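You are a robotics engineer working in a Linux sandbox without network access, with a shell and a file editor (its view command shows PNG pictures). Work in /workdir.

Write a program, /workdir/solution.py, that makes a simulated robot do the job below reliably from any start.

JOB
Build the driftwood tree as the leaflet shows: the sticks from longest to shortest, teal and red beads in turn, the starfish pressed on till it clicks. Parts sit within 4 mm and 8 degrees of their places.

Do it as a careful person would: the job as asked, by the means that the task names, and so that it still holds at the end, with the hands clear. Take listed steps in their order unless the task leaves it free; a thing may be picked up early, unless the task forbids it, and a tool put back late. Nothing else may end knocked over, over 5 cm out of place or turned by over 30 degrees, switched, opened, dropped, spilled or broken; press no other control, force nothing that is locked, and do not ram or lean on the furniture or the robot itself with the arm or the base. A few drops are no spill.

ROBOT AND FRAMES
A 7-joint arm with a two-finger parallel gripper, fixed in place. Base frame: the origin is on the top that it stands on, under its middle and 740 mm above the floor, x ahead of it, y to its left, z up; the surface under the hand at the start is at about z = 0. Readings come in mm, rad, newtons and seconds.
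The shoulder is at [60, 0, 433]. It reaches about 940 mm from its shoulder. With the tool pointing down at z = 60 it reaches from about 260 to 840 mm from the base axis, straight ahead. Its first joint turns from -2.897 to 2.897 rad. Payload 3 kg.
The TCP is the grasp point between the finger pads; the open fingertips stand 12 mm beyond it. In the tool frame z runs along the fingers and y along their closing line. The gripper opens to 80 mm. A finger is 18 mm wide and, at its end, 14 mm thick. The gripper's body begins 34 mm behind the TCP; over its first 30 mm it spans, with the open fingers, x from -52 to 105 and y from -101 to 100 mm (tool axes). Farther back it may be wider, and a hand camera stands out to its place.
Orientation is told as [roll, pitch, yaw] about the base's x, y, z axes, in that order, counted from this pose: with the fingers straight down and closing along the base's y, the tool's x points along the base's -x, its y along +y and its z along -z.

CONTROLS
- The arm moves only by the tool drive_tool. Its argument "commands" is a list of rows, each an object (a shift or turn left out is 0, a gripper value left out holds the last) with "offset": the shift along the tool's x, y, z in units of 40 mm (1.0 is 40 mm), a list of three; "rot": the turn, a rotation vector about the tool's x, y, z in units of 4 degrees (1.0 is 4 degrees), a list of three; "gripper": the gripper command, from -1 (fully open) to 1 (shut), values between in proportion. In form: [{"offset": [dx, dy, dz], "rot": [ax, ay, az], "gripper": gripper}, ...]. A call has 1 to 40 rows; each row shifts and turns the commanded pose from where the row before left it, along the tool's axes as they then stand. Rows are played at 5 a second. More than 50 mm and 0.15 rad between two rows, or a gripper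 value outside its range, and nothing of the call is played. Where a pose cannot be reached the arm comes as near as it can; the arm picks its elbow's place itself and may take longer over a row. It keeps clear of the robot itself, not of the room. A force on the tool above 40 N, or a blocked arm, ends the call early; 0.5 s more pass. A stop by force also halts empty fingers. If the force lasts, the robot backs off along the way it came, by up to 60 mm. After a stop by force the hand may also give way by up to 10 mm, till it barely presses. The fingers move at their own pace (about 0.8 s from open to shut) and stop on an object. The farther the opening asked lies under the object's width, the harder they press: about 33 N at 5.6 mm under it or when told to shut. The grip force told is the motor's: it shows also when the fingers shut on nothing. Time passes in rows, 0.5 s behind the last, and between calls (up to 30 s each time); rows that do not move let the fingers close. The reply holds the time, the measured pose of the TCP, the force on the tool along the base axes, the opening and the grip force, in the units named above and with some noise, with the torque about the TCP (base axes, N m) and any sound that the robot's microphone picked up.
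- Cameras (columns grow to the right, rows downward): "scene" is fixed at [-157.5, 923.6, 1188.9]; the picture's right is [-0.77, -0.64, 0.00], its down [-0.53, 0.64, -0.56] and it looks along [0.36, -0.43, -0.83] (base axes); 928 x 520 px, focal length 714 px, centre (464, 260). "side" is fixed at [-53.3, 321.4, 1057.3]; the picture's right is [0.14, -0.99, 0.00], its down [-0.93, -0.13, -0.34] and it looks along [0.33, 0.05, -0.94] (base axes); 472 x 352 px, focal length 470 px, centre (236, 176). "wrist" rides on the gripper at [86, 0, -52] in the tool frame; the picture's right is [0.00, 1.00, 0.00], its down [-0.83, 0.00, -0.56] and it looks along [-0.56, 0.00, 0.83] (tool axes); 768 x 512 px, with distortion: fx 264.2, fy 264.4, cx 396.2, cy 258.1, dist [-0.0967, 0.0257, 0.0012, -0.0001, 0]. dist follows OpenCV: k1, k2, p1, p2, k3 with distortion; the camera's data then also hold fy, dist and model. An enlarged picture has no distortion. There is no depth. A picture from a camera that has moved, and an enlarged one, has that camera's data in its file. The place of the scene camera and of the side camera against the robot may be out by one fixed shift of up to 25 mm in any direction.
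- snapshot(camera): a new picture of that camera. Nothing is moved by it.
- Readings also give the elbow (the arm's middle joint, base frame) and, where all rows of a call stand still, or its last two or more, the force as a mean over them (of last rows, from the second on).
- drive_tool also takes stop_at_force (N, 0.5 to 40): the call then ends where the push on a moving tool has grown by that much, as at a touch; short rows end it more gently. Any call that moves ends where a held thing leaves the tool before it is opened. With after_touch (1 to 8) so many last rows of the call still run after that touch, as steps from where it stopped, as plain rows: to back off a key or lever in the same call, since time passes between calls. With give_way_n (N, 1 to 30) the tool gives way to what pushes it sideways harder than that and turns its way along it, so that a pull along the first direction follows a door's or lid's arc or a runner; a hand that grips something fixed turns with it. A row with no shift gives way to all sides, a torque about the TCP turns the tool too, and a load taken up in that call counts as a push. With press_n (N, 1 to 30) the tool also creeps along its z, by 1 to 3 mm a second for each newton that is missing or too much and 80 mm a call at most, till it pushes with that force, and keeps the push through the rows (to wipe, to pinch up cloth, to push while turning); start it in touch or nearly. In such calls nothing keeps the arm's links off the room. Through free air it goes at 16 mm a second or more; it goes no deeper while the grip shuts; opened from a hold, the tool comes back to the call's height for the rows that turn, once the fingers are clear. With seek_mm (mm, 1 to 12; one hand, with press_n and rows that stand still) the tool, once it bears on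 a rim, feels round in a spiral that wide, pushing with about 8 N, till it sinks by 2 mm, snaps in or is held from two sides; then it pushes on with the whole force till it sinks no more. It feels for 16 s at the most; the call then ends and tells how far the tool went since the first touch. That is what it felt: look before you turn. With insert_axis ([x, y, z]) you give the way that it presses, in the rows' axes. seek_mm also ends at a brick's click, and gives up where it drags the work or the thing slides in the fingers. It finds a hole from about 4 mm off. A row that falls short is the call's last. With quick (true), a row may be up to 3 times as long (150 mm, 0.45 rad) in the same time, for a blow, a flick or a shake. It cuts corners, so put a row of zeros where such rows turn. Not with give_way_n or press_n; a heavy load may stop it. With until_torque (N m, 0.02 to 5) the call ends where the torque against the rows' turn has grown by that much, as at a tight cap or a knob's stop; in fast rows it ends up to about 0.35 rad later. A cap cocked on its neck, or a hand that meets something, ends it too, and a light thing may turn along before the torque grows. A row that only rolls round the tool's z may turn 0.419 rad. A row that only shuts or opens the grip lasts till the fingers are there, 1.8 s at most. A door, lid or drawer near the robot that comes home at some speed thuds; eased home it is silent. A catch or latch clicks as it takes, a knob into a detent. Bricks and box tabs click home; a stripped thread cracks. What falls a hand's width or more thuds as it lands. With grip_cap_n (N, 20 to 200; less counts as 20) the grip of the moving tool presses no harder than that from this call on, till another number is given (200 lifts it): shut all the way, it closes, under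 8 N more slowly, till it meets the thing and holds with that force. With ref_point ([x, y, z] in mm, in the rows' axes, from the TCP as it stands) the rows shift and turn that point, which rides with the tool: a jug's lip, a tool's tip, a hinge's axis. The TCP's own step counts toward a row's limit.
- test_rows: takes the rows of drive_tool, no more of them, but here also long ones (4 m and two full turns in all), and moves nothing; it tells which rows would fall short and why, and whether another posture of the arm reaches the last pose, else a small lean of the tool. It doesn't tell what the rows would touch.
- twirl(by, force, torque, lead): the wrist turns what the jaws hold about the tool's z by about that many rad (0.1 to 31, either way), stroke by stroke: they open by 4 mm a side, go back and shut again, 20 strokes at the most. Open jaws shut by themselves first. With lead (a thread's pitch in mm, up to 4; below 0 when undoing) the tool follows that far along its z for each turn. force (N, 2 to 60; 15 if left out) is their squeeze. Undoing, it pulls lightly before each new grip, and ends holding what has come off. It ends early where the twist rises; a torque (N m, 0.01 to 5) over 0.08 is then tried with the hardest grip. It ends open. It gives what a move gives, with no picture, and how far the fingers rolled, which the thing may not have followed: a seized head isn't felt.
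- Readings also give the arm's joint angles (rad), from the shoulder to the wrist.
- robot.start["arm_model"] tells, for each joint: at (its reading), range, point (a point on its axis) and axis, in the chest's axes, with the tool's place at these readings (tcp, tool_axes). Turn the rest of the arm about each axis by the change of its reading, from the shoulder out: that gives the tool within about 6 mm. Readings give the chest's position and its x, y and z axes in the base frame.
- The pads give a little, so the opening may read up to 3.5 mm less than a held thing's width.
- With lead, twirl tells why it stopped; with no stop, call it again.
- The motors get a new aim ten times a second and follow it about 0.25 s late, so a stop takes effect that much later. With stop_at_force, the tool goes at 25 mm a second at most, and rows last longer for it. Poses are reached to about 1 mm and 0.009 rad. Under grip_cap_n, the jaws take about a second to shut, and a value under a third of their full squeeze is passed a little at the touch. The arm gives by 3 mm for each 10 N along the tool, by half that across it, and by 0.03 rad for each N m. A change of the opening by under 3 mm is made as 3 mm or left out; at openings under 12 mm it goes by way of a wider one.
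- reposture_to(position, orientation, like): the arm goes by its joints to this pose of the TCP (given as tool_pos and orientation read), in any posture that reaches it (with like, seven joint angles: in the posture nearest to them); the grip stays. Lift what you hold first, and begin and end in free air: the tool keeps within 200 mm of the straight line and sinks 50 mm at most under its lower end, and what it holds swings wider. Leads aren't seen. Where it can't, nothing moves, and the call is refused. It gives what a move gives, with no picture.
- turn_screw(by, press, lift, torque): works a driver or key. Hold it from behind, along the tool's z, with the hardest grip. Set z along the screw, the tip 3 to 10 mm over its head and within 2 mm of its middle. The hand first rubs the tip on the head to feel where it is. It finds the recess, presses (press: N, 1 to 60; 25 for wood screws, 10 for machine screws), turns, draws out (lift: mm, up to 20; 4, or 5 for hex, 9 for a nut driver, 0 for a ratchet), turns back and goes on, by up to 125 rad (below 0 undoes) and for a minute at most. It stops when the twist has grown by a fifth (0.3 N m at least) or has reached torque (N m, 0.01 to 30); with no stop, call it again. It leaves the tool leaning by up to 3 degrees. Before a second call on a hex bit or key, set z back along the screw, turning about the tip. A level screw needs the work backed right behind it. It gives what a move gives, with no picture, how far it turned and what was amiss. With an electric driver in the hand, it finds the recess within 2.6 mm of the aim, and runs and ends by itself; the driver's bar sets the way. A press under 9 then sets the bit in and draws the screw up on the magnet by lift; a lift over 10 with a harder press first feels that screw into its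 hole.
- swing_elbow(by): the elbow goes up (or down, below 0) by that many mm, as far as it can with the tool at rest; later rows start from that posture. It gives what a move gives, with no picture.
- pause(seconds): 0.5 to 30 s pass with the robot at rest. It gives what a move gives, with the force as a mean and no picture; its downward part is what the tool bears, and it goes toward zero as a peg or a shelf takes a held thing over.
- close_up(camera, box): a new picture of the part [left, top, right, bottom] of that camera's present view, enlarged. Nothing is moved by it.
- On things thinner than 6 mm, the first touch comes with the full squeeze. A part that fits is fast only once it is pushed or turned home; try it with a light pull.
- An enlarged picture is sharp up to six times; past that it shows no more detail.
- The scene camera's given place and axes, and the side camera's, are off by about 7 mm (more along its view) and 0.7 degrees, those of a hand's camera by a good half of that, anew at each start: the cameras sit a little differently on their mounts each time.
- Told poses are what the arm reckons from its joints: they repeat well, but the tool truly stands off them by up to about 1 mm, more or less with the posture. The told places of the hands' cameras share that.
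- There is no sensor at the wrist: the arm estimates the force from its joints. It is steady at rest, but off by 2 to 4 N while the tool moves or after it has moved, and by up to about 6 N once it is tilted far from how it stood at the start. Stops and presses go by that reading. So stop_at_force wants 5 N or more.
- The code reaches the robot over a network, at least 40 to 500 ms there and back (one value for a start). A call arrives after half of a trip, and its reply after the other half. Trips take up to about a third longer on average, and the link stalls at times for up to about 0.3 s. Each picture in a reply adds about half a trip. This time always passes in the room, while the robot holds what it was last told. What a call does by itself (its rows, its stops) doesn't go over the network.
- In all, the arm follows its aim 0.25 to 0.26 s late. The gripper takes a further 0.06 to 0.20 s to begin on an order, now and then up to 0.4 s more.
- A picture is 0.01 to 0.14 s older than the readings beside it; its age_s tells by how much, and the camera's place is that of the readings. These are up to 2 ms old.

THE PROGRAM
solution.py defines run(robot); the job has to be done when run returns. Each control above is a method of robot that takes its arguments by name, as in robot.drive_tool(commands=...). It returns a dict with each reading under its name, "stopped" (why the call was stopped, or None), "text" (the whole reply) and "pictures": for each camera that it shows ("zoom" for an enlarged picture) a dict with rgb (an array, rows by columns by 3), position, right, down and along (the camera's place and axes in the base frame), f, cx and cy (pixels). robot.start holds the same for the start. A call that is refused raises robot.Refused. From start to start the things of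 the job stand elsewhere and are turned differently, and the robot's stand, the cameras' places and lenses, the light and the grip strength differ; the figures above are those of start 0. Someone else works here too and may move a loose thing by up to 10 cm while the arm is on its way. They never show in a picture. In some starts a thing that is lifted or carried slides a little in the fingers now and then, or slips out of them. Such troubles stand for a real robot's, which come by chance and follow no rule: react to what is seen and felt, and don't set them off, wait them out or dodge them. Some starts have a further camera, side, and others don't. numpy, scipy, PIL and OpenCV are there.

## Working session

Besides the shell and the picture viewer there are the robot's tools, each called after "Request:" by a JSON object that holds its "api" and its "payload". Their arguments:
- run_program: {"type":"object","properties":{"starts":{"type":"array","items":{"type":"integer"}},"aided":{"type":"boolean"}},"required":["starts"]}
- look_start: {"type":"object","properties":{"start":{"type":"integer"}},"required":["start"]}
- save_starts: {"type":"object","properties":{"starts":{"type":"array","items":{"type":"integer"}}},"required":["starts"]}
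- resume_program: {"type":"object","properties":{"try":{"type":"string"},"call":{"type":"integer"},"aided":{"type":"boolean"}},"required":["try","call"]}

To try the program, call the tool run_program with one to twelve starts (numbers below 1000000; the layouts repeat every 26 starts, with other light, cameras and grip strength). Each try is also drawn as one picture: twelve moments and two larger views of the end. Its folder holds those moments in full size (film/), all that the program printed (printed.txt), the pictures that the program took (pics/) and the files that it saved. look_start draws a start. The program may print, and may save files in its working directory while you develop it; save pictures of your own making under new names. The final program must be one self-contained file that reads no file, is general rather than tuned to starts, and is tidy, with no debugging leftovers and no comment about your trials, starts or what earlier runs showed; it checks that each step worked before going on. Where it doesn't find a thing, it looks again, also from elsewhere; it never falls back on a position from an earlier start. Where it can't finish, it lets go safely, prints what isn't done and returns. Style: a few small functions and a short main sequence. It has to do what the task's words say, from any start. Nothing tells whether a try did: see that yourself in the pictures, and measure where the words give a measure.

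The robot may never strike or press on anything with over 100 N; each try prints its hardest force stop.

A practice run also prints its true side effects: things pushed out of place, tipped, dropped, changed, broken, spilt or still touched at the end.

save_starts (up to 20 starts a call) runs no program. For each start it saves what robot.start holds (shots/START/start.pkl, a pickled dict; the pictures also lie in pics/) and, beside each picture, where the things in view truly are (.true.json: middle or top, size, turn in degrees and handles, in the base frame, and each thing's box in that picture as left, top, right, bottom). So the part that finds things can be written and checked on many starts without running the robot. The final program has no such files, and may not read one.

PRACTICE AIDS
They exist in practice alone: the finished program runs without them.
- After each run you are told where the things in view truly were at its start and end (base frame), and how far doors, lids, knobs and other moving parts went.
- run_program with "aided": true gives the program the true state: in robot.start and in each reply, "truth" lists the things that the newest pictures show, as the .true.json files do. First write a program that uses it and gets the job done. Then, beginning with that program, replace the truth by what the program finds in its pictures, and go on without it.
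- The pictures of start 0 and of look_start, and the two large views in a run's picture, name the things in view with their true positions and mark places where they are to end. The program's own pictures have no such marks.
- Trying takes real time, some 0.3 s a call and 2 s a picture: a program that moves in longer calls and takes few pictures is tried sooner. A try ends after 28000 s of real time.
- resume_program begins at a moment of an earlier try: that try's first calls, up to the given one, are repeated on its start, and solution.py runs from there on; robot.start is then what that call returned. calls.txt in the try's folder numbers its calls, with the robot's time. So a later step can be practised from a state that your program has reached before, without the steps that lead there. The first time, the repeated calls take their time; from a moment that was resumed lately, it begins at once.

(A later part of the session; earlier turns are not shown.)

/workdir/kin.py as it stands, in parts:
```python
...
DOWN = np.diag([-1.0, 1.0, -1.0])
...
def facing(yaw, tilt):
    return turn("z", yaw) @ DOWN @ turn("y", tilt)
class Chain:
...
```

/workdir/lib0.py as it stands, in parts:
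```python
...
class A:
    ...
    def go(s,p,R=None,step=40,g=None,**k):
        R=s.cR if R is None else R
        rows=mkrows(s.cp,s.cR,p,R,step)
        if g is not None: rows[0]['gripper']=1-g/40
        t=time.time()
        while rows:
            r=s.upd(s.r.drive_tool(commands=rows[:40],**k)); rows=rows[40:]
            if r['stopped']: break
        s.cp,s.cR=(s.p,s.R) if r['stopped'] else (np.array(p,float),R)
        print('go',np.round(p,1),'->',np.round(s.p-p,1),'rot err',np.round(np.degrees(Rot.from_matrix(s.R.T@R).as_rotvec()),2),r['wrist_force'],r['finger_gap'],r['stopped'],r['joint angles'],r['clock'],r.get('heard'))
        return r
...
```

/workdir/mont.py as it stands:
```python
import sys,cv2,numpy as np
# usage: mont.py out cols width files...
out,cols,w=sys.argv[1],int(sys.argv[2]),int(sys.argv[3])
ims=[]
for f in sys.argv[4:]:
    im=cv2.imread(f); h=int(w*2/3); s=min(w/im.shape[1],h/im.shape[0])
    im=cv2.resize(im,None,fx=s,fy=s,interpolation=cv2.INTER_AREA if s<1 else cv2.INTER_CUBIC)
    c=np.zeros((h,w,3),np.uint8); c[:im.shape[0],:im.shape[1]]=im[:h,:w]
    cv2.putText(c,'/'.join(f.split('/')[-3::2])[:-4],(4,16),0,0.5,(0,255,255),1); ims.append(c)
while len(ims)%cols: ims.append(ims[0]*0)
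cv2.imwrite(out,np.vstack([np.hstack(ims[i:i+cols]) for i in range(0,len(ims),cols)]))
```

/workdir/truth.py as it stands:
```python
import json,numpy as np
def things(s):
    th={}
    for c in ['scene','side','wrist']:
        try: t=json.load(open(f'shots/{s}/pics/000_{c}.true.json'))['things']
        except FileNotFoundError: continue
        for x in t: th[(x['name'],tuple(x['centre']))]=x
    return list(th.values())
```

Request:
{"api": "run_program", "payload": {"starts": [0,3,4,7,15,17]}}

```text
start 0: the program ran to its end; ended at 23 s after 22 calls; force stops 0; side effects: none; picture: runs/008_start0/film.png
truly, at the start (base frame, mm): stone tree stand middle [310.0, 330.0, 137.0], turned -90.0 degrees; trunk piece middle [200.0, 174.0, 14.0], turned 134.0 degrees; driftwood stick middle [225.0, 441.0, 8.0], turned 6.0 degrees; teal bead middle [482.0, 114.0, 7.0], turned 163.0 degrees; driftwood stick middle [221.0, 90.0, 8.0], turned 2.0 degrees; red bead middle [386.0, 72.0, 7.0], turned 54.0 degrees; driftwood stick middle [386.0, 585.0, 8.0], turned -103.0 degrees; teal bead middle [78.0, 322.0, 7.0], turned -129.0 degrees; driftwood stick middle [424.0, 357.0, 8.0], turned 91.0 degrees; red bead middle [444.0, 169.0, 7.0], turned -34.0 degrees; driftwood stick middle [287.0, -14.0, 8.0], turned 8.0 degrees; teal bead middle [282.0, 161.0, 7.0], turned -1.0 degrees; driftwood stick middle [217.0, 636.0, 8.0], turned -60.0 degrees; red bead middle [190.0, 341.0, 7.0], turned -151.0 degrees; driftwood stick middle [484.0, -38.0, 8.0], turned -74.0 degrees; teal bead middle [375.0, 158.0, 7.0], turned 121.0 degrees
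truly, at the end (base frame, mm): stone tree stand middle [310.0, 330.0, 137.0], turned -90.0 degrees; trunk piece middle [200.0, 174.0, 14.0], turned 134.0 degrees; driftwood stick middle [225.0, 441.0, 8.0], turned 6.0 degrees; teal bead middle [482.0, 114.0, 7.0], turned 163.0 degrees; driftwood stick middle [221.0, 90.0, 8.0], turned 2.0 degrees; red bead middle [386.0, 72.0, 7.0], turned 54.0 degrees; driftwood stick middle [386.0, 585.0, 8.0], turned -103.0 degrees; teal bead middle [78.0, 322.0, 7.0], turned -129.0 degrees; driftwood stick middle [424.0, 357.0, 8.0], turned 91.0 degrees; red bead middle [444.0, 169.0, 7.0], turned -34.0 degrees; driftwood stick middle [287.0, -14.0, 8.0], turned 8.0 degrees; teal bead middle [282.0, 161.0, 7.0], turned -1.0 degrees; driftwood stick middle [217.0, 636.0, 8.0], turned -60.0 degrees; red bead middle [190.0, 341.0, 7.0], turned -151.0 degrees; driftwood stick middle [484.0, -38.0, 8.0], turned -74.0 degrees; teal bead middle [375.0, 158.0, 7.0], turned 121.0 degrees
go [483.4  41.4 400. ] -> [-0.5  0.2  0.4] rot err [0. 0. 0.] [-0.3, -0.3, -2.1] 80.0 None [0.047, -0.333, 0.051, 2.512, 0.017, 0.963, 0.082] 1.6 None
[ 0.01 -0.   -0.01  0.    0.   -0.01  0.  ] 7.8
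grip 80.0 0.1 None
grip 20.0 0.1 None
grip 79.8 0.0 None

start 3: the program ran to its end; ended at 24 s after 21 calls; force stops 0; side effects: none; picture: runs/008_start3/film.png
truly, at the start (base frame, mm): stone tree stand middle [310.0, 395.0, 137.0], turned -88.0 degrees; trunk piece middle [389.0, 199.0, 14.0], turned 117.0 degrees; driftwood stick middle [296.0, 574.0, 8.0], turned 1.0 degrees; teal bead middle [507.0, 110.0, 7.0], turned 125.0 degrees; driftwood stick middle [226.0, 141.0, 8.0], turned -1.0 degrees; red bead middle [423.0, 349.0, 7.0], turned 145.0 degrees; driftwood stick middle [226.0, 664.0, 8.0], turned -21.0 degrees; teal bead middle [336.0, 269.0, 7.0], turned 175.0 degrees; driftwood stick middle [323.0, 515.0, 8.0], turned 2.0 degrees; red bead middle [408.0, 276.0, 7.0], turned -53.0 degrees; driftwood stick middle [298.0, 41.0, 8.0], turned 27.0 degrees; teal bead middle [369.0, -41.0, 7.0], turned 118.0 degrees; driftwood stick middle [394.0, 690.0, 8.0], turned -8.0 degrees; red bead middle [156.0, 238.0, 7.0], turned 65.0 degrees; driftwood stick middle [194.0, -78.0, 8.0], turned -179.0 degrees; teal bead middle [194.0, 494.0, 7.0], turned -125.0 degrees
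truly, at the end (base frame, mm): stone tree stand middle [310.0, 395.0, 137.0], turned -88.0 degrees; trunk piece middle [389.0, 199.0, 14.0], turned 117.0 degrees; driftwood stick middle [296.0, 574.0, 8.0], turned 1.0 degrees; teal bead middle [507.0, 110.0, 7.0], turned 125.0 degrees; driftwood stick middle [226.0, 141.0, 8.0], turned -1.0 degrees; red bead middle [423.0, 349.0, 7.0], turned 145.0 degrees; driftwood stick middle [226.0, 664.0, 8.0], turned -21.0 degrees; teal bead middle [336.0, 269.0, 7.0], turned 175.0 degrees; driftwood stick middle [323.0, 515.0, 8.0], turned 2.0 degrees; red bead middle [408.0, 276.0, 7.0], turned -53.0 degrees; driftwood stick middle [298.0, 41.0, 8.0], turned 27.0 degrees; teal bead middle [369.0, -41.0, 7.0], turned 118.0 degrees; driftwood stick middle [394.0, 690.0, 8.0], turned -8.0 degrees; red bead middle [156.0, 238.0, 7.0], turned 65.0 degrees; driftwood stick middle [194.0, -78.0, 8.0], turned -179.0 degrees; teal bead middle [194.0, 494.0, 7.0], turned -125.0 degrees
go [233.8 357.9 400. ] -> [-0.3 -0.7  0.6] rot err [0.11 0.   0.  ] [-0.7, 0.0, -0.2] 80.0 None [1.08, -0.426, 0.038, 2.592, 0.019, 0.974, 1.103] 1.1 None
[ 0.02  0.   -0.03 -0.    0.    0.   -0.01] 5.6
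grip 80.0 0.0 None
grip 20.0 0.1 None
grip 80.0 0.0 None

start 4: the program ran to its end; ended at 20 s after 21 calls; force stops 0; side effects: none; picture: runs/008_start4/film.png
truly, at the start (base frame, mm): stone tree stand middle [140.0, -410.0, 137.0], turned -67.0 degrees; trunk piece middle [357.0, -508.0, 14.0], turned 102.0 degrees; driftwood stick middle [280.0, -176.0, 8.0], turned 0.0 degrees; teal bead middle [277.0, -495.0, 7.0], turned 36.0 degrees; driftwood stick middle [288.0, -631.0, 8.0], turned 0.0 degrees; red bead middle [203.0, -569.0, 7.0], turned 84.0 degrees; driftwood stick middle [436.0, -21.0, 8.0], turned 44.0 degrees; teal bead middle [52.0, -718.0, 7.0], turned -48.0 degrees; driftwood stick middle [264.0, -270.0, 8.0], turned 173.0 degrees; red bead middle [411.0, -332.0, 7.0], turned 87.0 degrees; driftwood stick middle [237.0, -686.0, 8.0], turned 0.0 degrees; teal bead middle [265.0, -444.0, 7.0], turned 169.0 degrees; driftwood stick middle [234.0, -118.0, 8.0], turned 6.0 degrees; red bead middle [378.0, -439.0, 7.0], turned -131.0 degrees; driftwood stick middle [246.0, -762.0, 8.0], turned 119.0 degrees; teal bead middle [275.0, -356.0, 7.0], turned -11.0 degrees
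truly, at the end (base frame, mm): stone tree stand middle [140.0, -410.0, 137.0], turned -67.0 degrees; trunk piece middle [357.0, -508.0, 14.0], turned 102.0 degrees; driftwood stick middle [280.0, -176.0, 8.0], turned 0.0 degrees; teal bead middle [277.0, -495.0, 7.0], turned 36.0 degrees; driftwood stick middle [288.0, -631.0, 8.0], turned 0.0 degrees; red bead middle [203.0, -569.0, 7.0], turned 84.0 degrees; driftwood stick middle [436.0, -21.0, 8.0], turned 44.0 degrees; teal bead middle [52.0, -718.0, 7.0], turned -48.0 degrees; driftwood stick middle [264.0, -270.0, 8.0], turned 173.0 degrees; red bead middle [411.0, -332.0, 7.0], turned 87.0 degrees; driftwood stick middle [237.0, -686.0, 8.0], turned 0.0 degrees; teal bead middle [265.0, -444.0, 7.0], turned 169.0 degrees; driftwood stick middle [234.0, -118.0, 8.0], turned 6.0 degrees; red bead middle [378.0, -439.0, 7.0], turned -131.0 degrees; driftwood stick middle [246.0, -762.0, 8.0], turned 119.0 degrees; teal bead middle [275.0, -356.0, 7.0], turned -11.0 degrees
go [ 105.2 -400.   400. ] -> [-0.4  0.2  0. ] rot err [-0.   -0.   -0.11] [1.1, -0.3, -0.4] 79.9 None [-1.433, -0.408, -0.026, 2.58, -0.012, 0.967, -1.447] 1.2 None
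[-0.1   0.    0.1  -0.   -0.01 -0.    0.01] 5.8
grip 79.9 0.1 None
grip 20.4 0.0 None
grip 79.9 0.0 None

start 7: the program ran to its end; ended at 21 s after 21 calls; force stops 0; side effects: none; picture: runs/008_start7/film.png
truly, at the start (base frame, mm): stone tree stand middle [405.0, 277.0, 137.0], turned -12.0 degrees; trunk piece middle [471.0, 140.0, 14.0], turned 132.0 degrees; driftwood stick middle [209.0, 261.0, 8.0], turned 91.0 degrees; teal bead middle [407.0, 123.0, 7.0], turned 163.0 degrees; driftwood stick middle [618.0, 238.0, 8.0], turned 95.0 degrees; red bead middle [555.0, 377.0, 7.0], turned 123.0 degrees; driftwood stick middle [17.0, 401.0, 8.0], turned -81.0 degrees; teal bead middle [540.0, 173.0, 7.0], turned 8.0 degrees; driftwood stick middle [285.0, 314.0, 8.0], turned 88.0 degrees; red bead middle [404.0, 40.0, 7.0], turned -160.0 degrees; driftwood stick middle [685.0, 264.0, 8.0], turned 93.0 degrees; teal bead middle [663.0, 422.0, 7.0], turned 21.0 degrees; driftwood stick middle [124.0, 350.0, 8.0], turned 87.0 degrees; red bead middle [276.0, 104.0, 7.0], turned -5.0 degrees; driftwood stick middle [779.0, 342.0, 8.0], turned -116.0 degrees; teal bead middle [736.0, 148.0, 7.0], turned -64.0 degrees
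truly, at the end (base frame, mm): stone tree stand middle [405.0, 277.0, 137.0], turned -12.0 degrees; trunk piece middle [471.0, 140.0, 14.0], turned 132.0 degrees; driftwood stick middle [209.0, 261.0, 8.0], turned 91.0 degrees; teal bead middle [407.0, 123.0, 7.0], turned 163.0 degrees; driftwood stick middle [618.0, 238.0, 8.0], turned 95.0 degrees; red bead middle [555.0, 377.0, 7.0], turned 123.0 degrees; driftwood stick middle [17.0, 401.0, 8.0], turned -81.0 degrees; teal bead middle [540.0, 173.0, 7.0], turned 8.0 degrees; driftwood stick middle [285.0, 314.0, 8.0], turned 88.0 degrees; red bead middle [404.0, 40.0, 7.0], turned -160.0 degrees; driftwood stick middle [685.0, 264.0, 8.0], turned 93.0 degrees; teal bead middle [663.0, 422.0, 7.0], turned 21.0 degrees; driftwood stick middle [124.0, 350.0, 8.0], turned 87.0 degrees; red bead middle [276.0, 104.0, 7.0], turned -5.0 degrees; driftwood stick middle [779.0, 342.0, 8.0], turned -116.0 degrees; teal bead middle [736.0, 148.0, 7.0], turned -64.0 degrees
go [114.5 383.8 400. ] -> [ 0.  -0.1  0.5] rot err [0. 0. 0.] [-1.5, 0.5, -0.4] 80.0 None [1.347, -0.459, 0.08, 2.618, 0.042, 0.981, 1.389] 1.0 None
[ 0.03  0.   -0.03 -0.    0.   -0.   -0.  ] 5.8
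grip 80.0 0.0 None
grip 20.0 0.0 None
grip 80.0 0.0 None

start 15: the program ran to its end; ended at 26 s after 21 calls; force stops 0; side effects: none; picture: runs/008_start15/film.png
truly, at the start (base frame, mm): stone tree stand middle [317.0, 348.0, 137.0], turned -90.0 degrees; trunk piece middle [582.0, 164.0, 14.0], turned -161.0 degrees; driftwood stick middle [172.0, 569.0, 8.0], turned -1.0 degrees; teal bead middle [323.0, 210.0, 7.0], turned -58.0 degrees; driftwood stick middle [245.0, 125.0, 8.0], turned 9.0 degrees; red bead middle [457.0, 46.0, 7.0], turned 180.0 degrees; driftwood stick middle [343.0, 752.0, 8.0], turned -17.0 degrees; teal bead middle [202.0, 354.0, 7.0], turned 139.0 degrees; driftwood stick middle [319.0, 470.0, 8.0], turned -2.0 degrees; red bead middle [409.0, 184.0, 7.0], turned 38.0 degrees; driftwood stick middle [391.0, -75.0, 8.0], turned -41.0 degrees; teal bead middle [290.0, 251.0, 7.0], turned 0.0 degrees; driftwood stick middle [373.0, 608.0, 8.0], turned -15.0 degrees; red bead middle [156.0, 315.0, 7.0], turned 41.0 degrees; driftwood stick middle [264.0, -9.0, 8.0], turned -31.0 degrees; teal bead middle [548.0, 101.0, 7.0], turned -66.0 degrees
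truly, at the end (base frame, mm): stone tree stand middle [317.0, 348.0, 137.0], turned -90.0 degrees; trunk piece middle [582.0, 164.0, 14.0], turned -161.0 degrees; driftwood stick middle [172.0, 569.0, 8.0], turned -1.0 degrees; teal bead middle [323.0, 210.0, 7.0], turned -58.0 degrees; driftwood stick middle [245.0, 125.0, 8.0], turned 9.0 degrees; red bead middle [457.0, 46.0, 7.0], turned 180.0 degrees; driftwood stick middle [343.0, 752.0, 8.0], turned -17.0 degrees; teal bead middle [202.0, 354.0, 7.0], turned 139.0 degrees; driftwood stick middle [319.0, 470.0, 8.0], turned -2.0 degrees; red bead middle [409.0, 184.0, 7.0], turned 38.0 degrees; driftwood stick middle [391.0, -75.0, 8.0], turned -41.0 degrees; teal bead middle [290.0, 251.0, 7.0], turned 0.0 degrees; driftwood stick middle [373.0, 608.0, 8.0], turned -15.0 degrees; red bead middle [156.0, 315.0, 7.0], turned 41.0 degrees; driftwood stick middle [264.0, -9.0, 8.0], turned -31.0 degrees; teal bead middle [548.0, 101.0, 7.0], turned -66.0 degrees
go [256.2 424.4 400. ] -> [-0.5 -0.3 -0.2] rot err [0. 0. 0.] [0.2, 0.1, -1.9] 80.2 None [1.072, -0.204, 0.065, 2.384, 0.016, 0.962, 1.126] 1.1 None
[-0.03  0.    0.03 -0.   -0.    0.    0.  ] 6.0
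grip 80.2 0.0 None
grip 20.1 0.0 None
grip 80.2 0.1 None

start 17: the program ran to its end; ended at 20 s after 21 calls; force stops 0; side effects: none; picture: runs/008_start17/film.png
truly, at the start (base frame, mm): stone tree stand middle [326.0, 390.0, 137.0], turned -85.0 degrees; trunk piece middle [283.0, 126.0, 14.0], turned 65.0 degrees; driftwood stick middle [251.0, 549.0, 8.0], turned 0.0 degrees; teal bead middle [346.0, 189.0, 7.0], turned 62.0 degrees; driftwood stick middle [205.0, 389.0, 8.0], turned -92.0 degrees; red bead middle [286.0, 68.0, 7.0], turned -156.0 degrees; driftwood stick middle [202.0, 736.0, 8.0], turned -3.0 degrees; teal bead middle [167.0, -14.0, 7.0], turned -144.0 degrees; driftwood stick middle [179.0, 615.0, 8.0], turned -13.0 degrees; red bead middle [338.0, 79.0, 7.0], turned -167.0 degrees; driftwood stick middle [471.0, 96.0, 8.0], turned 176.0 degrees; teal bead middle [339.0, 286.0, 7.0], turned 78.0 degrees; driftwood stick middle [422.0, 677.0, 8.0], turned -161.0 degrees; red bead middle [450.0, 266.0, 7.0], turned 74.0 degrees; driftwood stick middle [435.0, 184.0, 8.0], turned -61.0 degrees; teal bead middle [235.0, 180.0, 7.0], turned 154.0 degrees
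truly, at the end (base frame, mm): stone tree stand middle [326.0, 390.0, 137.0], turned -85.0 degrees; trunk piece middle [283.0, 126.0, 14.0], turned 65.0 degrees; driftwood stick middle [251.0, 549.0, 8.0], turned 0.0 degrees; teal bead middle [346.0, 189.0, 7.0], turned 62.0 degrees; driftwood stick middle [205.0, 389.0, 8.0], turned -92.0 degrees; red bead middle [286.0, 68.0, 7.0], turned -156.0 degrees; driftwood stick middle [202.0, 736.0, 8.0], turned -3.0 degrees; teal bead middle [167.0, -14.0, 7.0], turned -144.0 degrees; driftwood stick middle [179.0, 615.0, 8.0], turned -13.0 degrees; red bead middle [338.0, 79.0, 7.0], turned -167.0 degrees; driftwood stick middle [471.0, 96.0, 8.0], turned 176.0 degrees; teal bead middle [339.0, 286.0, 7.0], turned 78.0 degrees; driftwood stick middle [422.0, 677.0, 8.0], turned -161.0 degrees; red bead middle [450.0, 266.0, 7.0], turned 74.0 degrees; driftwood stick middle [435.0, 184.0, 8.0], turned -61.0 degrees; teal bead middle [235.0, 180.0, 7.0], turned 154.0 degrees
go [366.6 364.9 400. ] -> [-0.1 -0.1  0. ] rot err [0. 0. 0.] [0.5, 0.6, -1.0] 80.1 None [0.808, -0.176, 0.063, 2.354, 0.014, 0.962, 0.862] 1.0 None
[-0.02 -0.    0.02  0.    0.   -0.01 -0.  ] 5.4
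grip 80.1 0.1 None
grip 19.9 0.1 None
grip 79.4 0.1 None
```

```bash
cd /workdir; ls runs; python3 mont.py view/m.png 4 480 $(ls runs/*_start0/pics/*wrist.png | grep runs/008| tail -7) $(ls runs/008*/pics/*zoom.png | tail -1)  $(ls runs/*_start15/pics/*wrist.png | tail -7) $(ls runs/*_start15/pics/*zoom.png | head -1)
```

```text
003_start0
004_start0
005_start0
006_start0
007_start0
008_start0
008_start15
008_start17
008_start3
008_start4
008_start7
```

View /workdir/view/m.png

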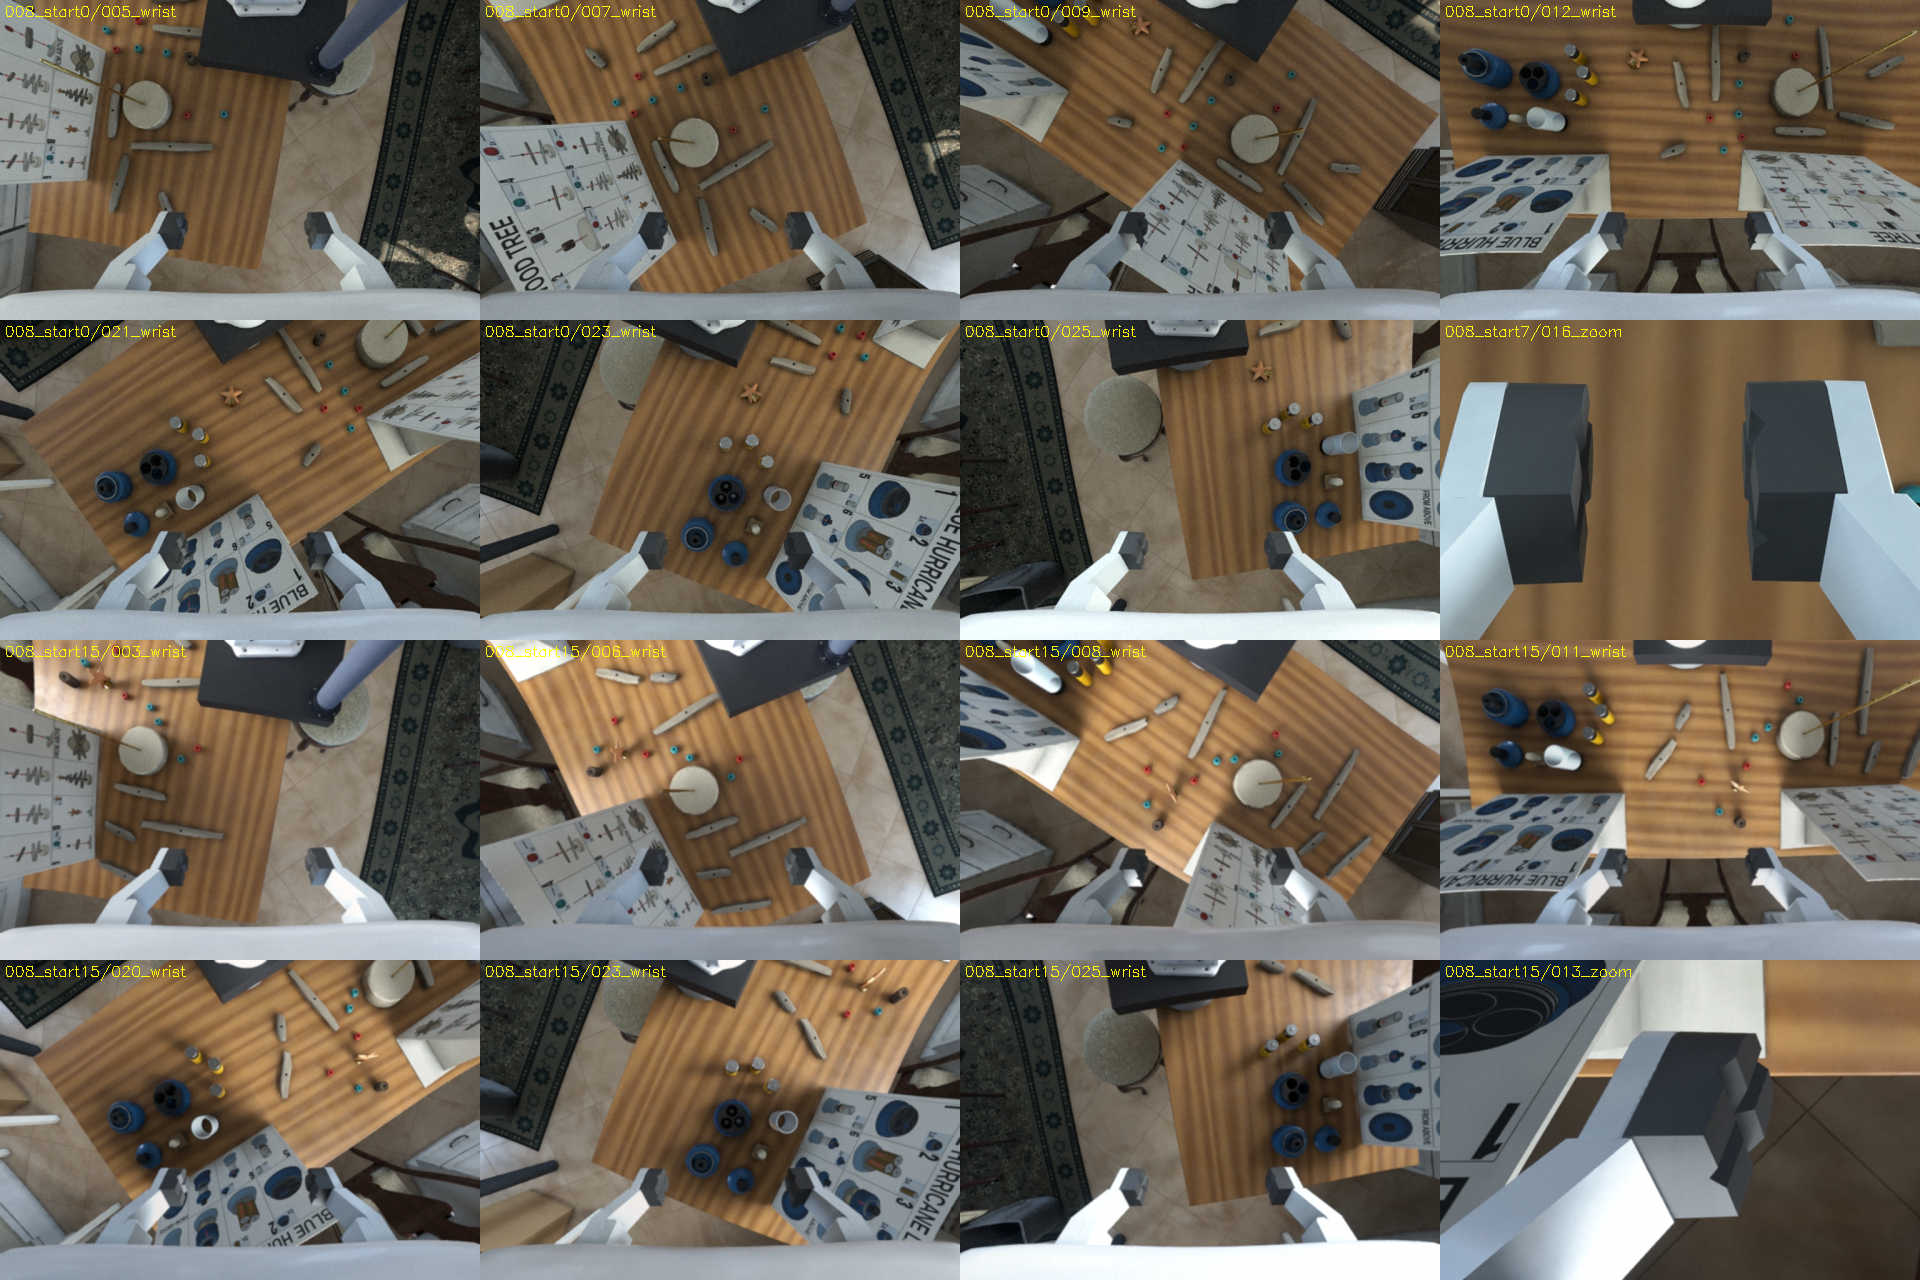

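```bash
cd /workdir; cat > dev.py <<'EOF'
import glob,pickle,cv2,numpy as np
from truth import things
def load(s):
    return pickle.load(open(sorted(glob.glob(f'runs/0{{}}_start{s}/log.pkl'.format('[01][089]')))[0],'rb'))
def project(p,P):
    d=P-p['position']; z=np.maximum(d@p['along'],1e-3); x=d@p['right']/z; y=d@p['down']/z
    if 'dist' in p:
        k1,k2,p1,p2,_=p['dist']; r=x*x+y*y; k=1+k1*r+k2*r*r
        x,y=x*k+2*p1*x*y+p2*(r+2*x*x), y*k+p1*(r+2*y*y)+2*p2*x*y
    return np.stack([x*p['f']+p['cx'],y*p.get('fy',p['f'])+p['cy']],-1)
def flat(p,c,half,res,z=0):
    g=np.arange(-half,half+res/2,res); X,Y=np.meshgrid(c[0]+g,c[1]+g,indexing='ij')
    uv=project(p,np.stack([X,Y,0*X+z],-1)).astype('f4')
    return cv2.remap(p['rgb'],uv[...,0],uv[...,1],cv2.INTER_CUBIC)
def show(name,ims,cols):
    ims=list(ims)
    while len(ims)%cols: ims.append(ims[0]*0)
    im=np.vstack([np.hstack(ims[i:i+cols]) for i in range(0,len(ims),cols)])
    cv2.imwrite(f'view/{name}.png',im[...,::-1] if im.ndim==3 else im)
EOF
python3 - <<'EOF'
from dev import *
ims=[]
for s,k,c in ((15,2,(380,200)),(15,3,(380,200)),(3,1,(250,350)),(7,2,(600,250)),(4,1,(260,-550)),(17,3,(300,100))):
    pics,_=load(s); ims.append(flat(pics[k][1],c,300,1,10))
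show('m',ims,3)
EOF
```

```text
(no output)
```

View /workdir/view/m.png

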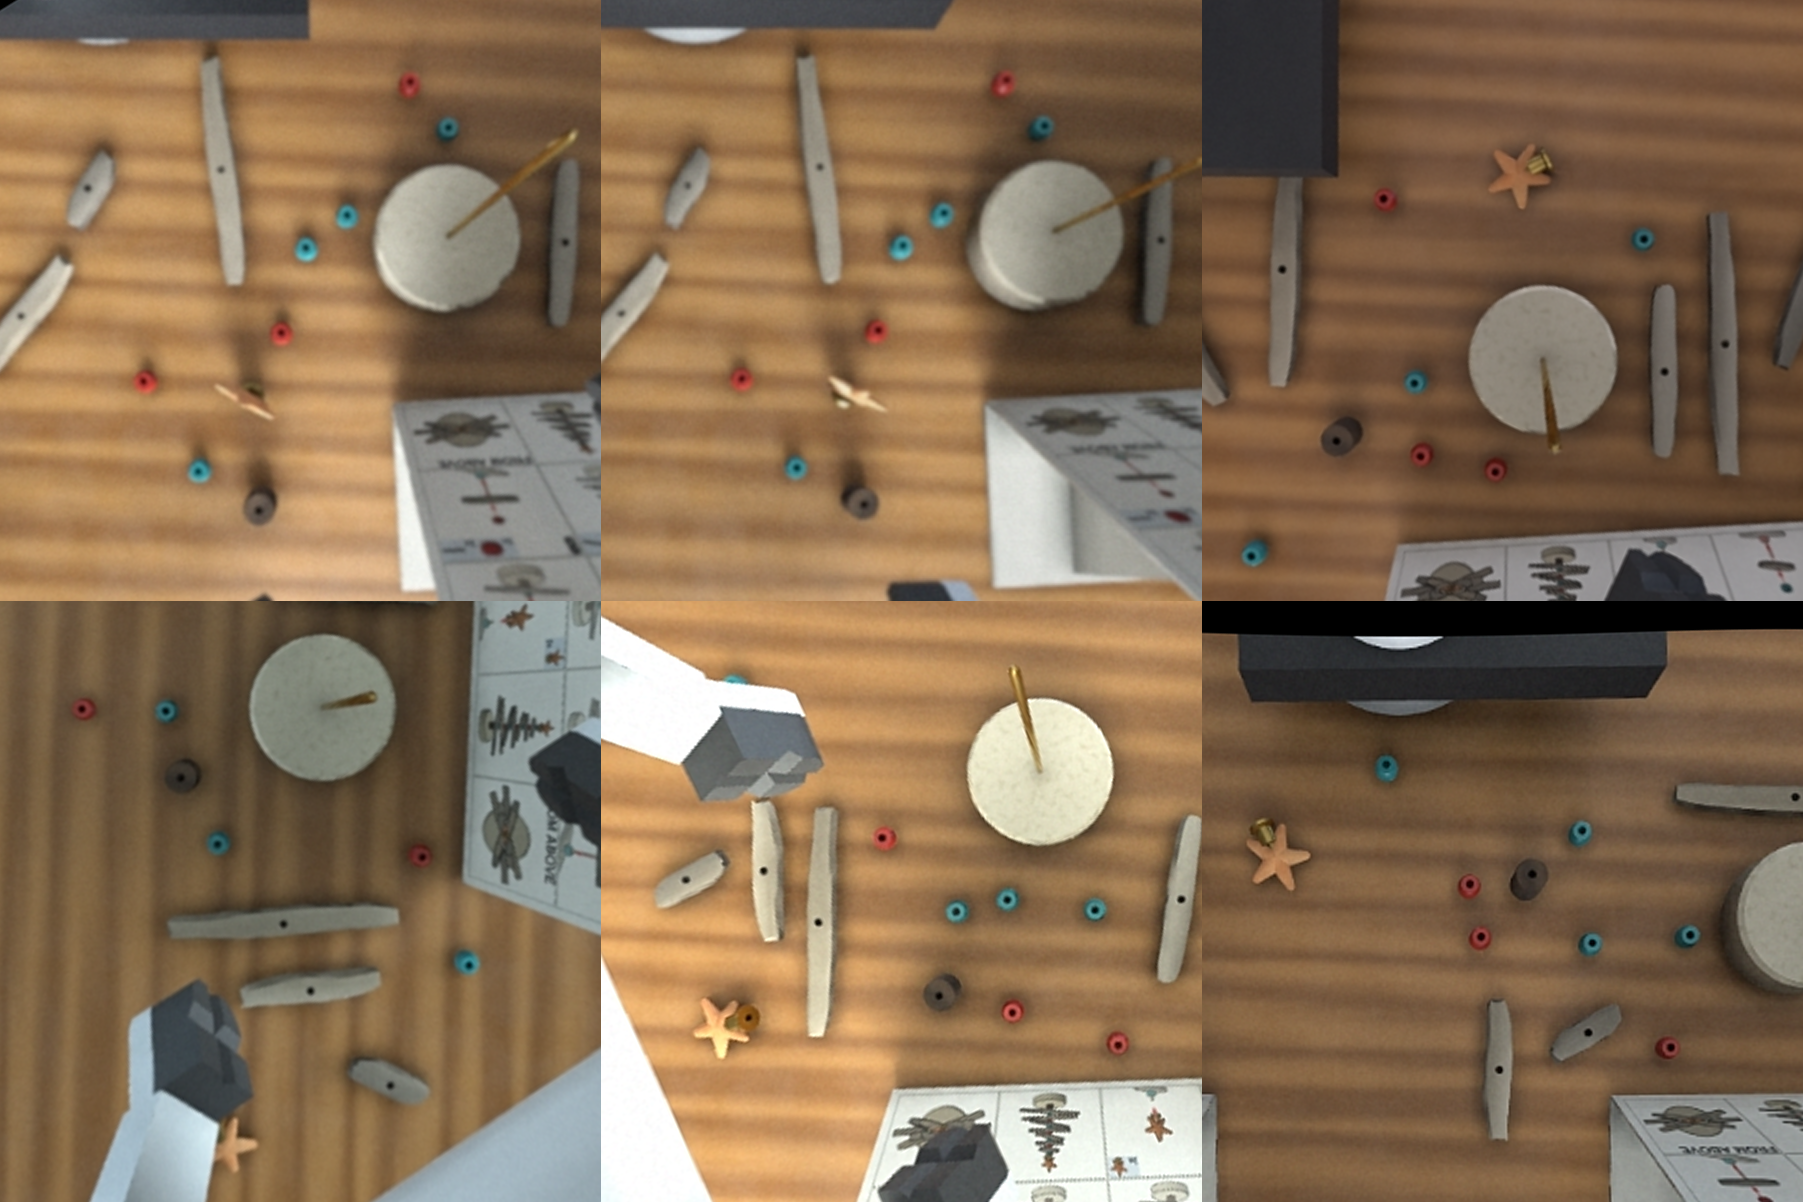

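```bash
cd /workdir; cat kin.py lib0.py > solution.py; cat >> solution.py <<'EOF'
import pickle
def run(robot):
    a=A(robot); c=Chain(robot.start); pics=[]
    a.go([*a.p[:2],400])
    def view(target,yaw,tilt,dist,half):
        R=facing(yaw,tilt); P=np.array(target)-R@(np.array([86,0,-52])+dist*np.array([-.56,0,.83]))
        a.go([*a.cp[:2],300]) if a.cp[2]<290 else None
        a.go([*P[:2],300],R); r=a.go(P,R)
        pics.append((r,robot.close_up(camera='wrist',box=[int(396-1.5*half),int(258-half),int(396+1.5*half),int(258+half)])['pictures']['zoom']))
    if abs(a.p[0]-483)<3:
        a.go([420,0,400],facing(0,0))
        view([250,-145,8],0,34,190,70); view([250,-145,8],0,70,190,70); view([330,-140,8],0,34,190,190)
        view([505,195,50],0,0,230,80); view([490,170,0],0,34,260,200)
        a.go([*a.cp[:2],400]); a.go([250,330,400],facing(0,0)); a.go([310,330,300],facing(0,0))
        pics.append((a.last,robot.close_up(camera='wrist',box=[336,270,456,350])['pictures']['zoom']))
    else:
        a.go([420,100,400],facing(0,0))
        view([480,140,35],0,34,230,70); view([480,140,35],-30,-10,230,70); view([480,140,35],50,-10,230,70)
    pickle.dump(pics,open('log.pkl','wb'))
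EOF
sed -i "s/^        print('go'/        r['stopped'] and print('go'/" solution.py
```

```text
(no output)
```

Request:
{"api": "run_program", "payload": {"starts": [0,15]}}

```text
start 0: the program ran to its end; ended at 31 s after 25 calls; force stops 0; side effects: none; picture: runs/009_start0/film.png
truly, at the start (base frame, mm): stone tree stand middle [310.0, 330.0, 137.0], turned -90.0 degrees; trunk piece middle [200.0, 174.0, 14.0], turned 134.0 degrees; driftwood stick middle [225.0, 441.0, 8.0], turned 6.0 degrees; teal bead middle [482.0, 114.0, 7.0], turned 163.0 degrees; driftwood stick middle [221.0, 90.0, 8.0], turned 2.0 degrees; red bead middle [386.0, 72.0, 7.0], turned 54.0 degrees; driftwood stick middle [386.0, 585.0, 8.0], turned -103.0 degrees; teal bead middle [78.0, 322.0, 7.0], turned -129.0 degrees; driftwood stick middle [424.0, 357.0, 8.0], turned 91.0 degrees; red bead middle [444.0, 169.0, 7.0], turned -34.0 degrees; driftwood stick middle [287.0, -14.0, 8.0], turned 8.0 degrees; teal bead middle [282.0, 161.0, 7.0], turned -1.0 degrees; driftwood stick middle [217.0, 636.0, 8.0], turned -60.0 degrees; red bead middle [190.0, 341.0, 7.0], turned -151.0 degrees; driftwood stick middle [484.0, -38.0, 8.0], turned -74.0 degrees; teal bead middle [375.0, 158.0, 7.0], turned 121.0 degrees
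truly, at the end (base frame, mm): stone tree stand middle [310.0, 330.0, 137.0], turned -90.0 degrees; trunk piece middle [200.0, 174.0, 14.0], turned 134.0 degrees; driftwood stick middle [225.0, 441.0, 8.0], turned 6.0 degrees; teal bead middle [482.0, 114.0, 7.0], turned 163.0 degrees; driftwood stick middle [221.0, 90.0, 8.0], turned 2.0 degrees; red bead middle [386.0, 72.0, 7.0], turned 54.0 degrees; driftwood stick middle [386.0, 585.0, 8.0], turned -103.0 degrees; teal bead middle [78.0, 322.0, 7.0], turned -129.0 degrees; driftwood stick middle [424.0, 357.0, 8.0], turned 91.0 degrees; red bead middle [444.0, 169.0, 7.0], turned -34.0 degrees; driftwood stick middle [287.0, -14.0, 8.0], turned 8.0 degrees; teal bead middle [282.0, 161.0, 7.0], turned -1.0 degrees; driftwood stick middle [217.0, 636.0, 8.0], turned -60.0 degrees; red bead middle [190.0, 341.0, 7.0], turned -151.0 degrees; driftwood stick middle [484.0, -38.0, 8.0], turned -74.0 degrees; teal bead middle [375.0, 158.0, 7.0], turned 121.0 degrees

start 15: the program ran to its end; ended at 21 s after 13 calls; force stops 0; side effects: none; picture: runs/009_start15/film.png
truly, at the start (base frame, mm): stone tree stand middle [317.0, 348.0, 137.0], turned -90.0 degrees; trunk piece middle [582.0, 164.0, 14.0], turned -161.0 degrees; driftwood stick middle [172.0, 569.0, 8.0], turned -1.0 degrees; teal bead middle [323.0, 210.0, 7.0], turned -58.0 degrees; driftwood stick middle [245.0, 125.0, 8.0], turned 9.0 degrees; red bead middle [457.0, 46.0, 7.0], turned 180.0 degrees; driftwood stick middle [343.0, 752.0, 8.0], turned -17.0 degrees; teal bead middle [202.0, 354.0, 7.0], turned 139.0 degrees; driftwood stick middle [319.0, 470.0, 8.0], turned -2.0 degrees; red bead middle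 [409.0, 184.0, 7.0], turned 38.0 degrees; driftwood stick middle [391.0, -75.0, 8.0], turned -41.0 degrees; teal bead middle [290.0, 251.0, 7.0], turned 0.0 degrees; driftwood stick middle [373.0, 608.0, 8.0], turned -15.0 degrees; red bead middle [156.0, 315.0, 7.0], turned 41.0 degrees; driftwood stick middle [264.0, -9.0, 8.0], turned -31.0 degrees; teal bead middle [548.0, 101.0, 7.0], turned -66.0 degrees
truly, at the end (base frame, mm): stone tree stand middle [317.0, 348.0, 137.0], turned -90.0 degrees; trunk piece middle [582.0, 164.0, 14.0], turned -161.0 degrees; driftwood stick middle [172.0, 569.0, 8.0], turned -1.0 degrees; teal bead middle [323.0, 210.0, 7.0], turned -58.0 degrees; driftwood stick middle [245.0, 125.0, 8.0], turned 9.0 degrees; red bead middle [457.0, 46.0, 7.0], turned 180.0 degrees; driftwood stick middle [343.0, 752.0, 8.0], turned -17.0 degrees; teal bead middle [202.0, 354.0, 7.0], turned 139.0 degrees; driftwood stick middle [319.0, 470.0, 8.0], turned -2.0 degrees; red bead middle [409.0, 184.0, 7.0], turned 38.0 degrees; driftwood stick middle [391.0, -75.0, 8.0], turned -41.0 degrees; teal bead middle [290.0, 251.0, 7.0], turned 0.0 degrees; driftwood stick middle [373.0, 608.0, 8.0], turned -15.0 degrees; red bead middle [156.0, 315.0, 7.0], turned 41.0 degrees; driftwood stick middle [264.0, -9.0, 8.0], turned -31.0 degrees; teal bead middle [548.0, 101.0, 7.0], turned -66.0 degrees
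```

```bash
cd /workdir; python3 mont.py view/m.png 3 600 runs/009*/pics/*zoom.png
```

```text
(no output)
```

View /workdir/view/m.png

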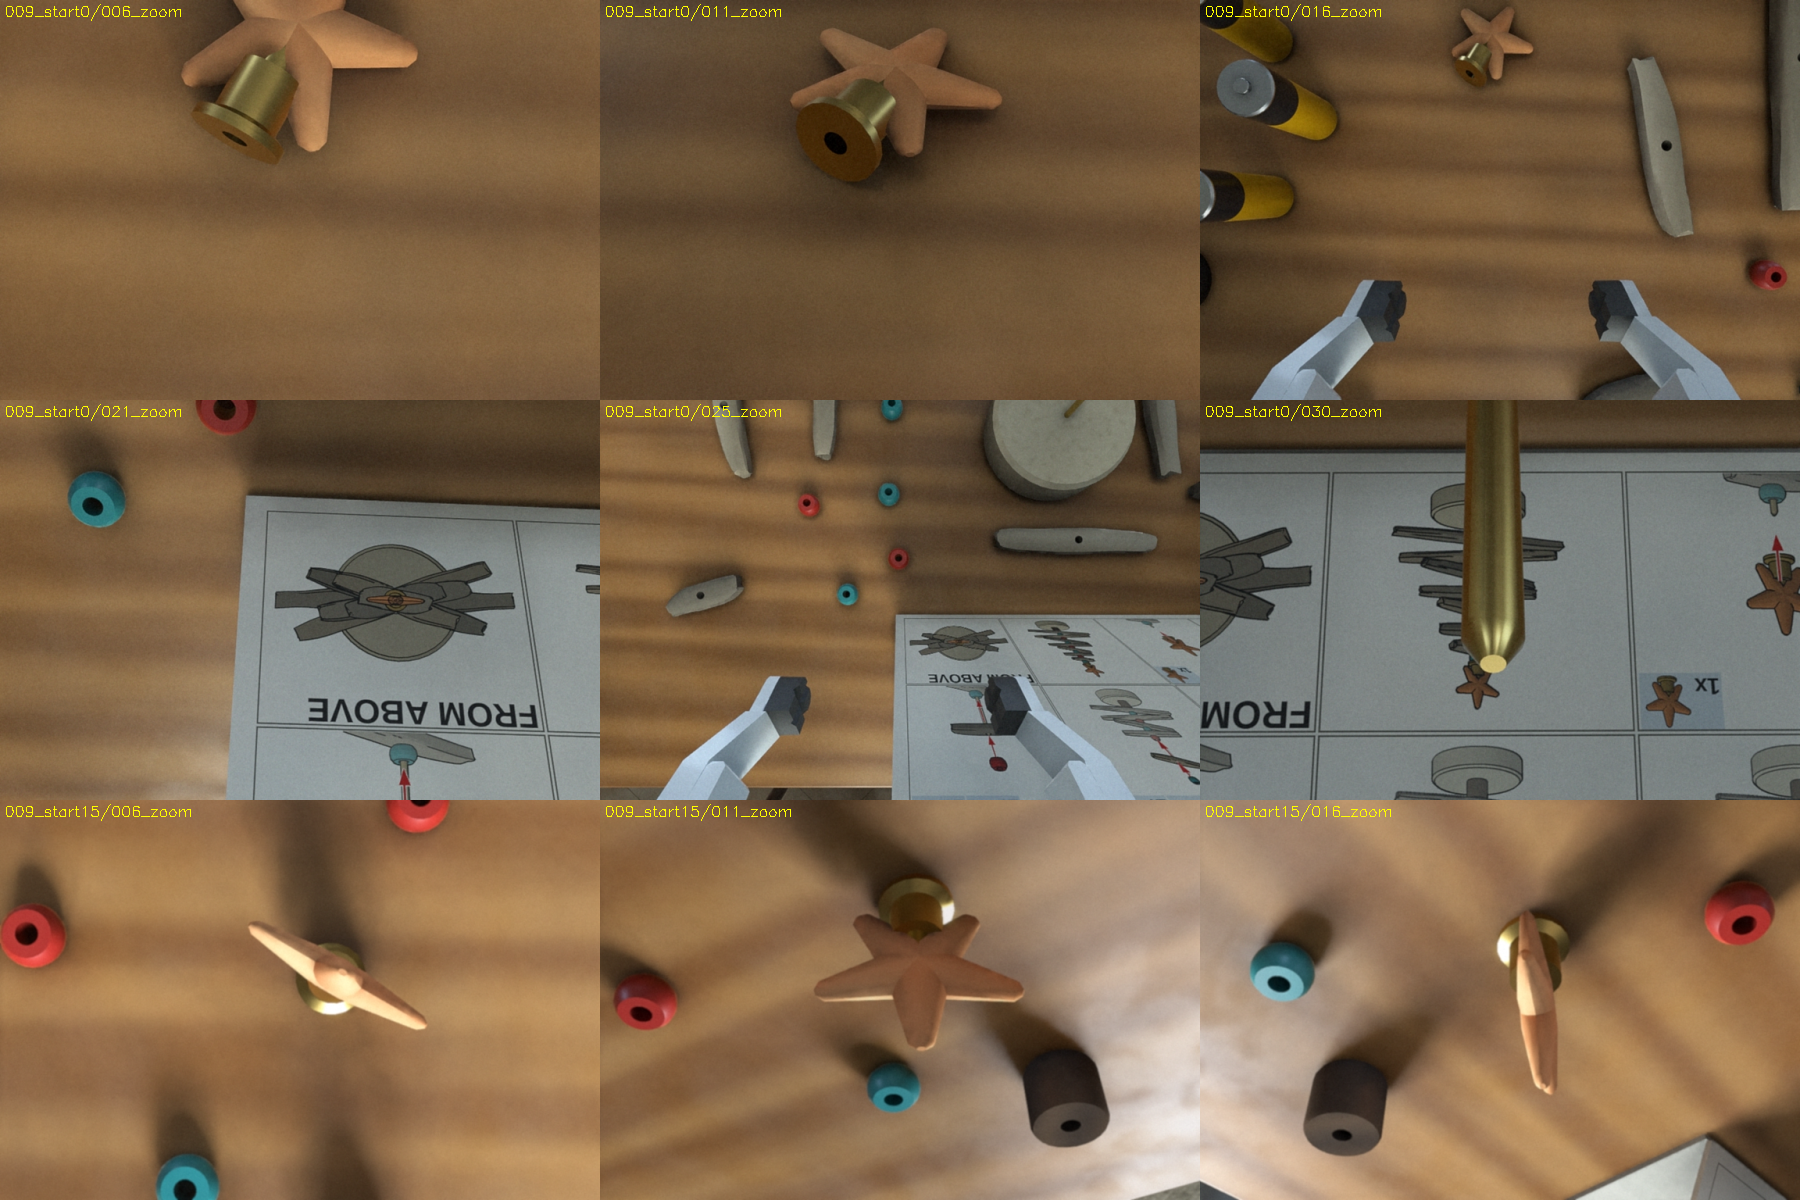

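```bash
cd /workdir; python3 - <<'EOF'
from dev import *
from kin import *
ims=[];offs=[]
for s in (0,3,4,7,15,17):
    _,F=load(s)
    for k,(r,p) in enumerate(F):
        R=Rot.from_euler('xyz',r['orientation']).as_matrix()@DOWN
        if k==2: print(s,np.round(R.T@(p['position']-r['tool_pos']),1),np.round(R.T@p['along'],4),np.round(R.T@p['right'],4),p['f'],p['cx'],p['cy'])
        sg=-1 if k!=1 else 1
        Y,Z=np.meshgrid(sg*(r['finger_gap']/2+np.arange(-10,28,.15)),np.arange(22,-22,-.15))
        uv=project(p,r['tool_pos']+np.stack([0*Y+9,Y,Z],-1)@R.T).astype('f4')
        im=cv2.remap(p['rgb'],uv[...,0],uv[...,1],cv2.INTER_CUBIC)
        for y in (0,10,20): cv2.line(im,(int((y+10)/.15),0),(int((y+10)/.15),400),(0,255,0),1)
        for z in (10,0,-10): cv2.line(im,(0,int((22-z)/.15)),(400,int((22-z)/.15)),(0,255,0),1)
        ims.append(im)
show('m',ims,6)
L=pickle.load(open('runs/009_start0/log.pkl','rb')); im=L[3][1]['rgb']
c=np.float32([[553-0,724-400],[258,722-400],[268,511-400],[516,521-400]])*768/600
c=np.float32([[(552,733)],[(258,722)],[(268,511)],[(516,521)]])[:,0]-[0,400]
H=cv2.getPerspectiveTransform((c*768/600).astype('f4'),np.float32([[0,0],[1000,0],[1000,905],[0,905]]))
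show('m2',[np.clip(cv2.warpPerspective(im,H,(1000,905),flags=cv2.INTER_CUBIC)*2.2,0,255).astype('u1')],1)
EOF
```

```text
0 [ 87.1   0.  -53.1] [-0.5617  0.0014  0.8273] [ 8.0e-04  1.0e+00 -1.2e-03] 1283.8 390.0 -252.8
3 [ 87.    0.1 -53.1] [-0.5629 -0.001   0.8266] [-1.3e-03  1.0e+00  4.0e-04] 1283.8 390.0 -252.8
4 [ 86.8   0.  -52.8] [-0.5627  0.0022  0.8267] [ 6.0e-04  1.0e+00 -2.2e-03] 1283.8 390.0 -252.8
7 [ 87.1   0.3 -53.1] [-0.5624 -0.0011  0.8268] [-0.002  1.    -0.   ] 1283.8 390.0 -252.8
15 [ 87.1   0.1 -52.9] [-0.5621  0.0011  0.8271] [ 3.0e-04  1.0e+00 -1.2e-03] 1283.8 390.0 -252.8
17 [ 87.   -0.1 -52.7] [-0.5621 -0.0019  0.8271] [-0.      1.      0.0023] 1283.8 390.0 -252.8
```

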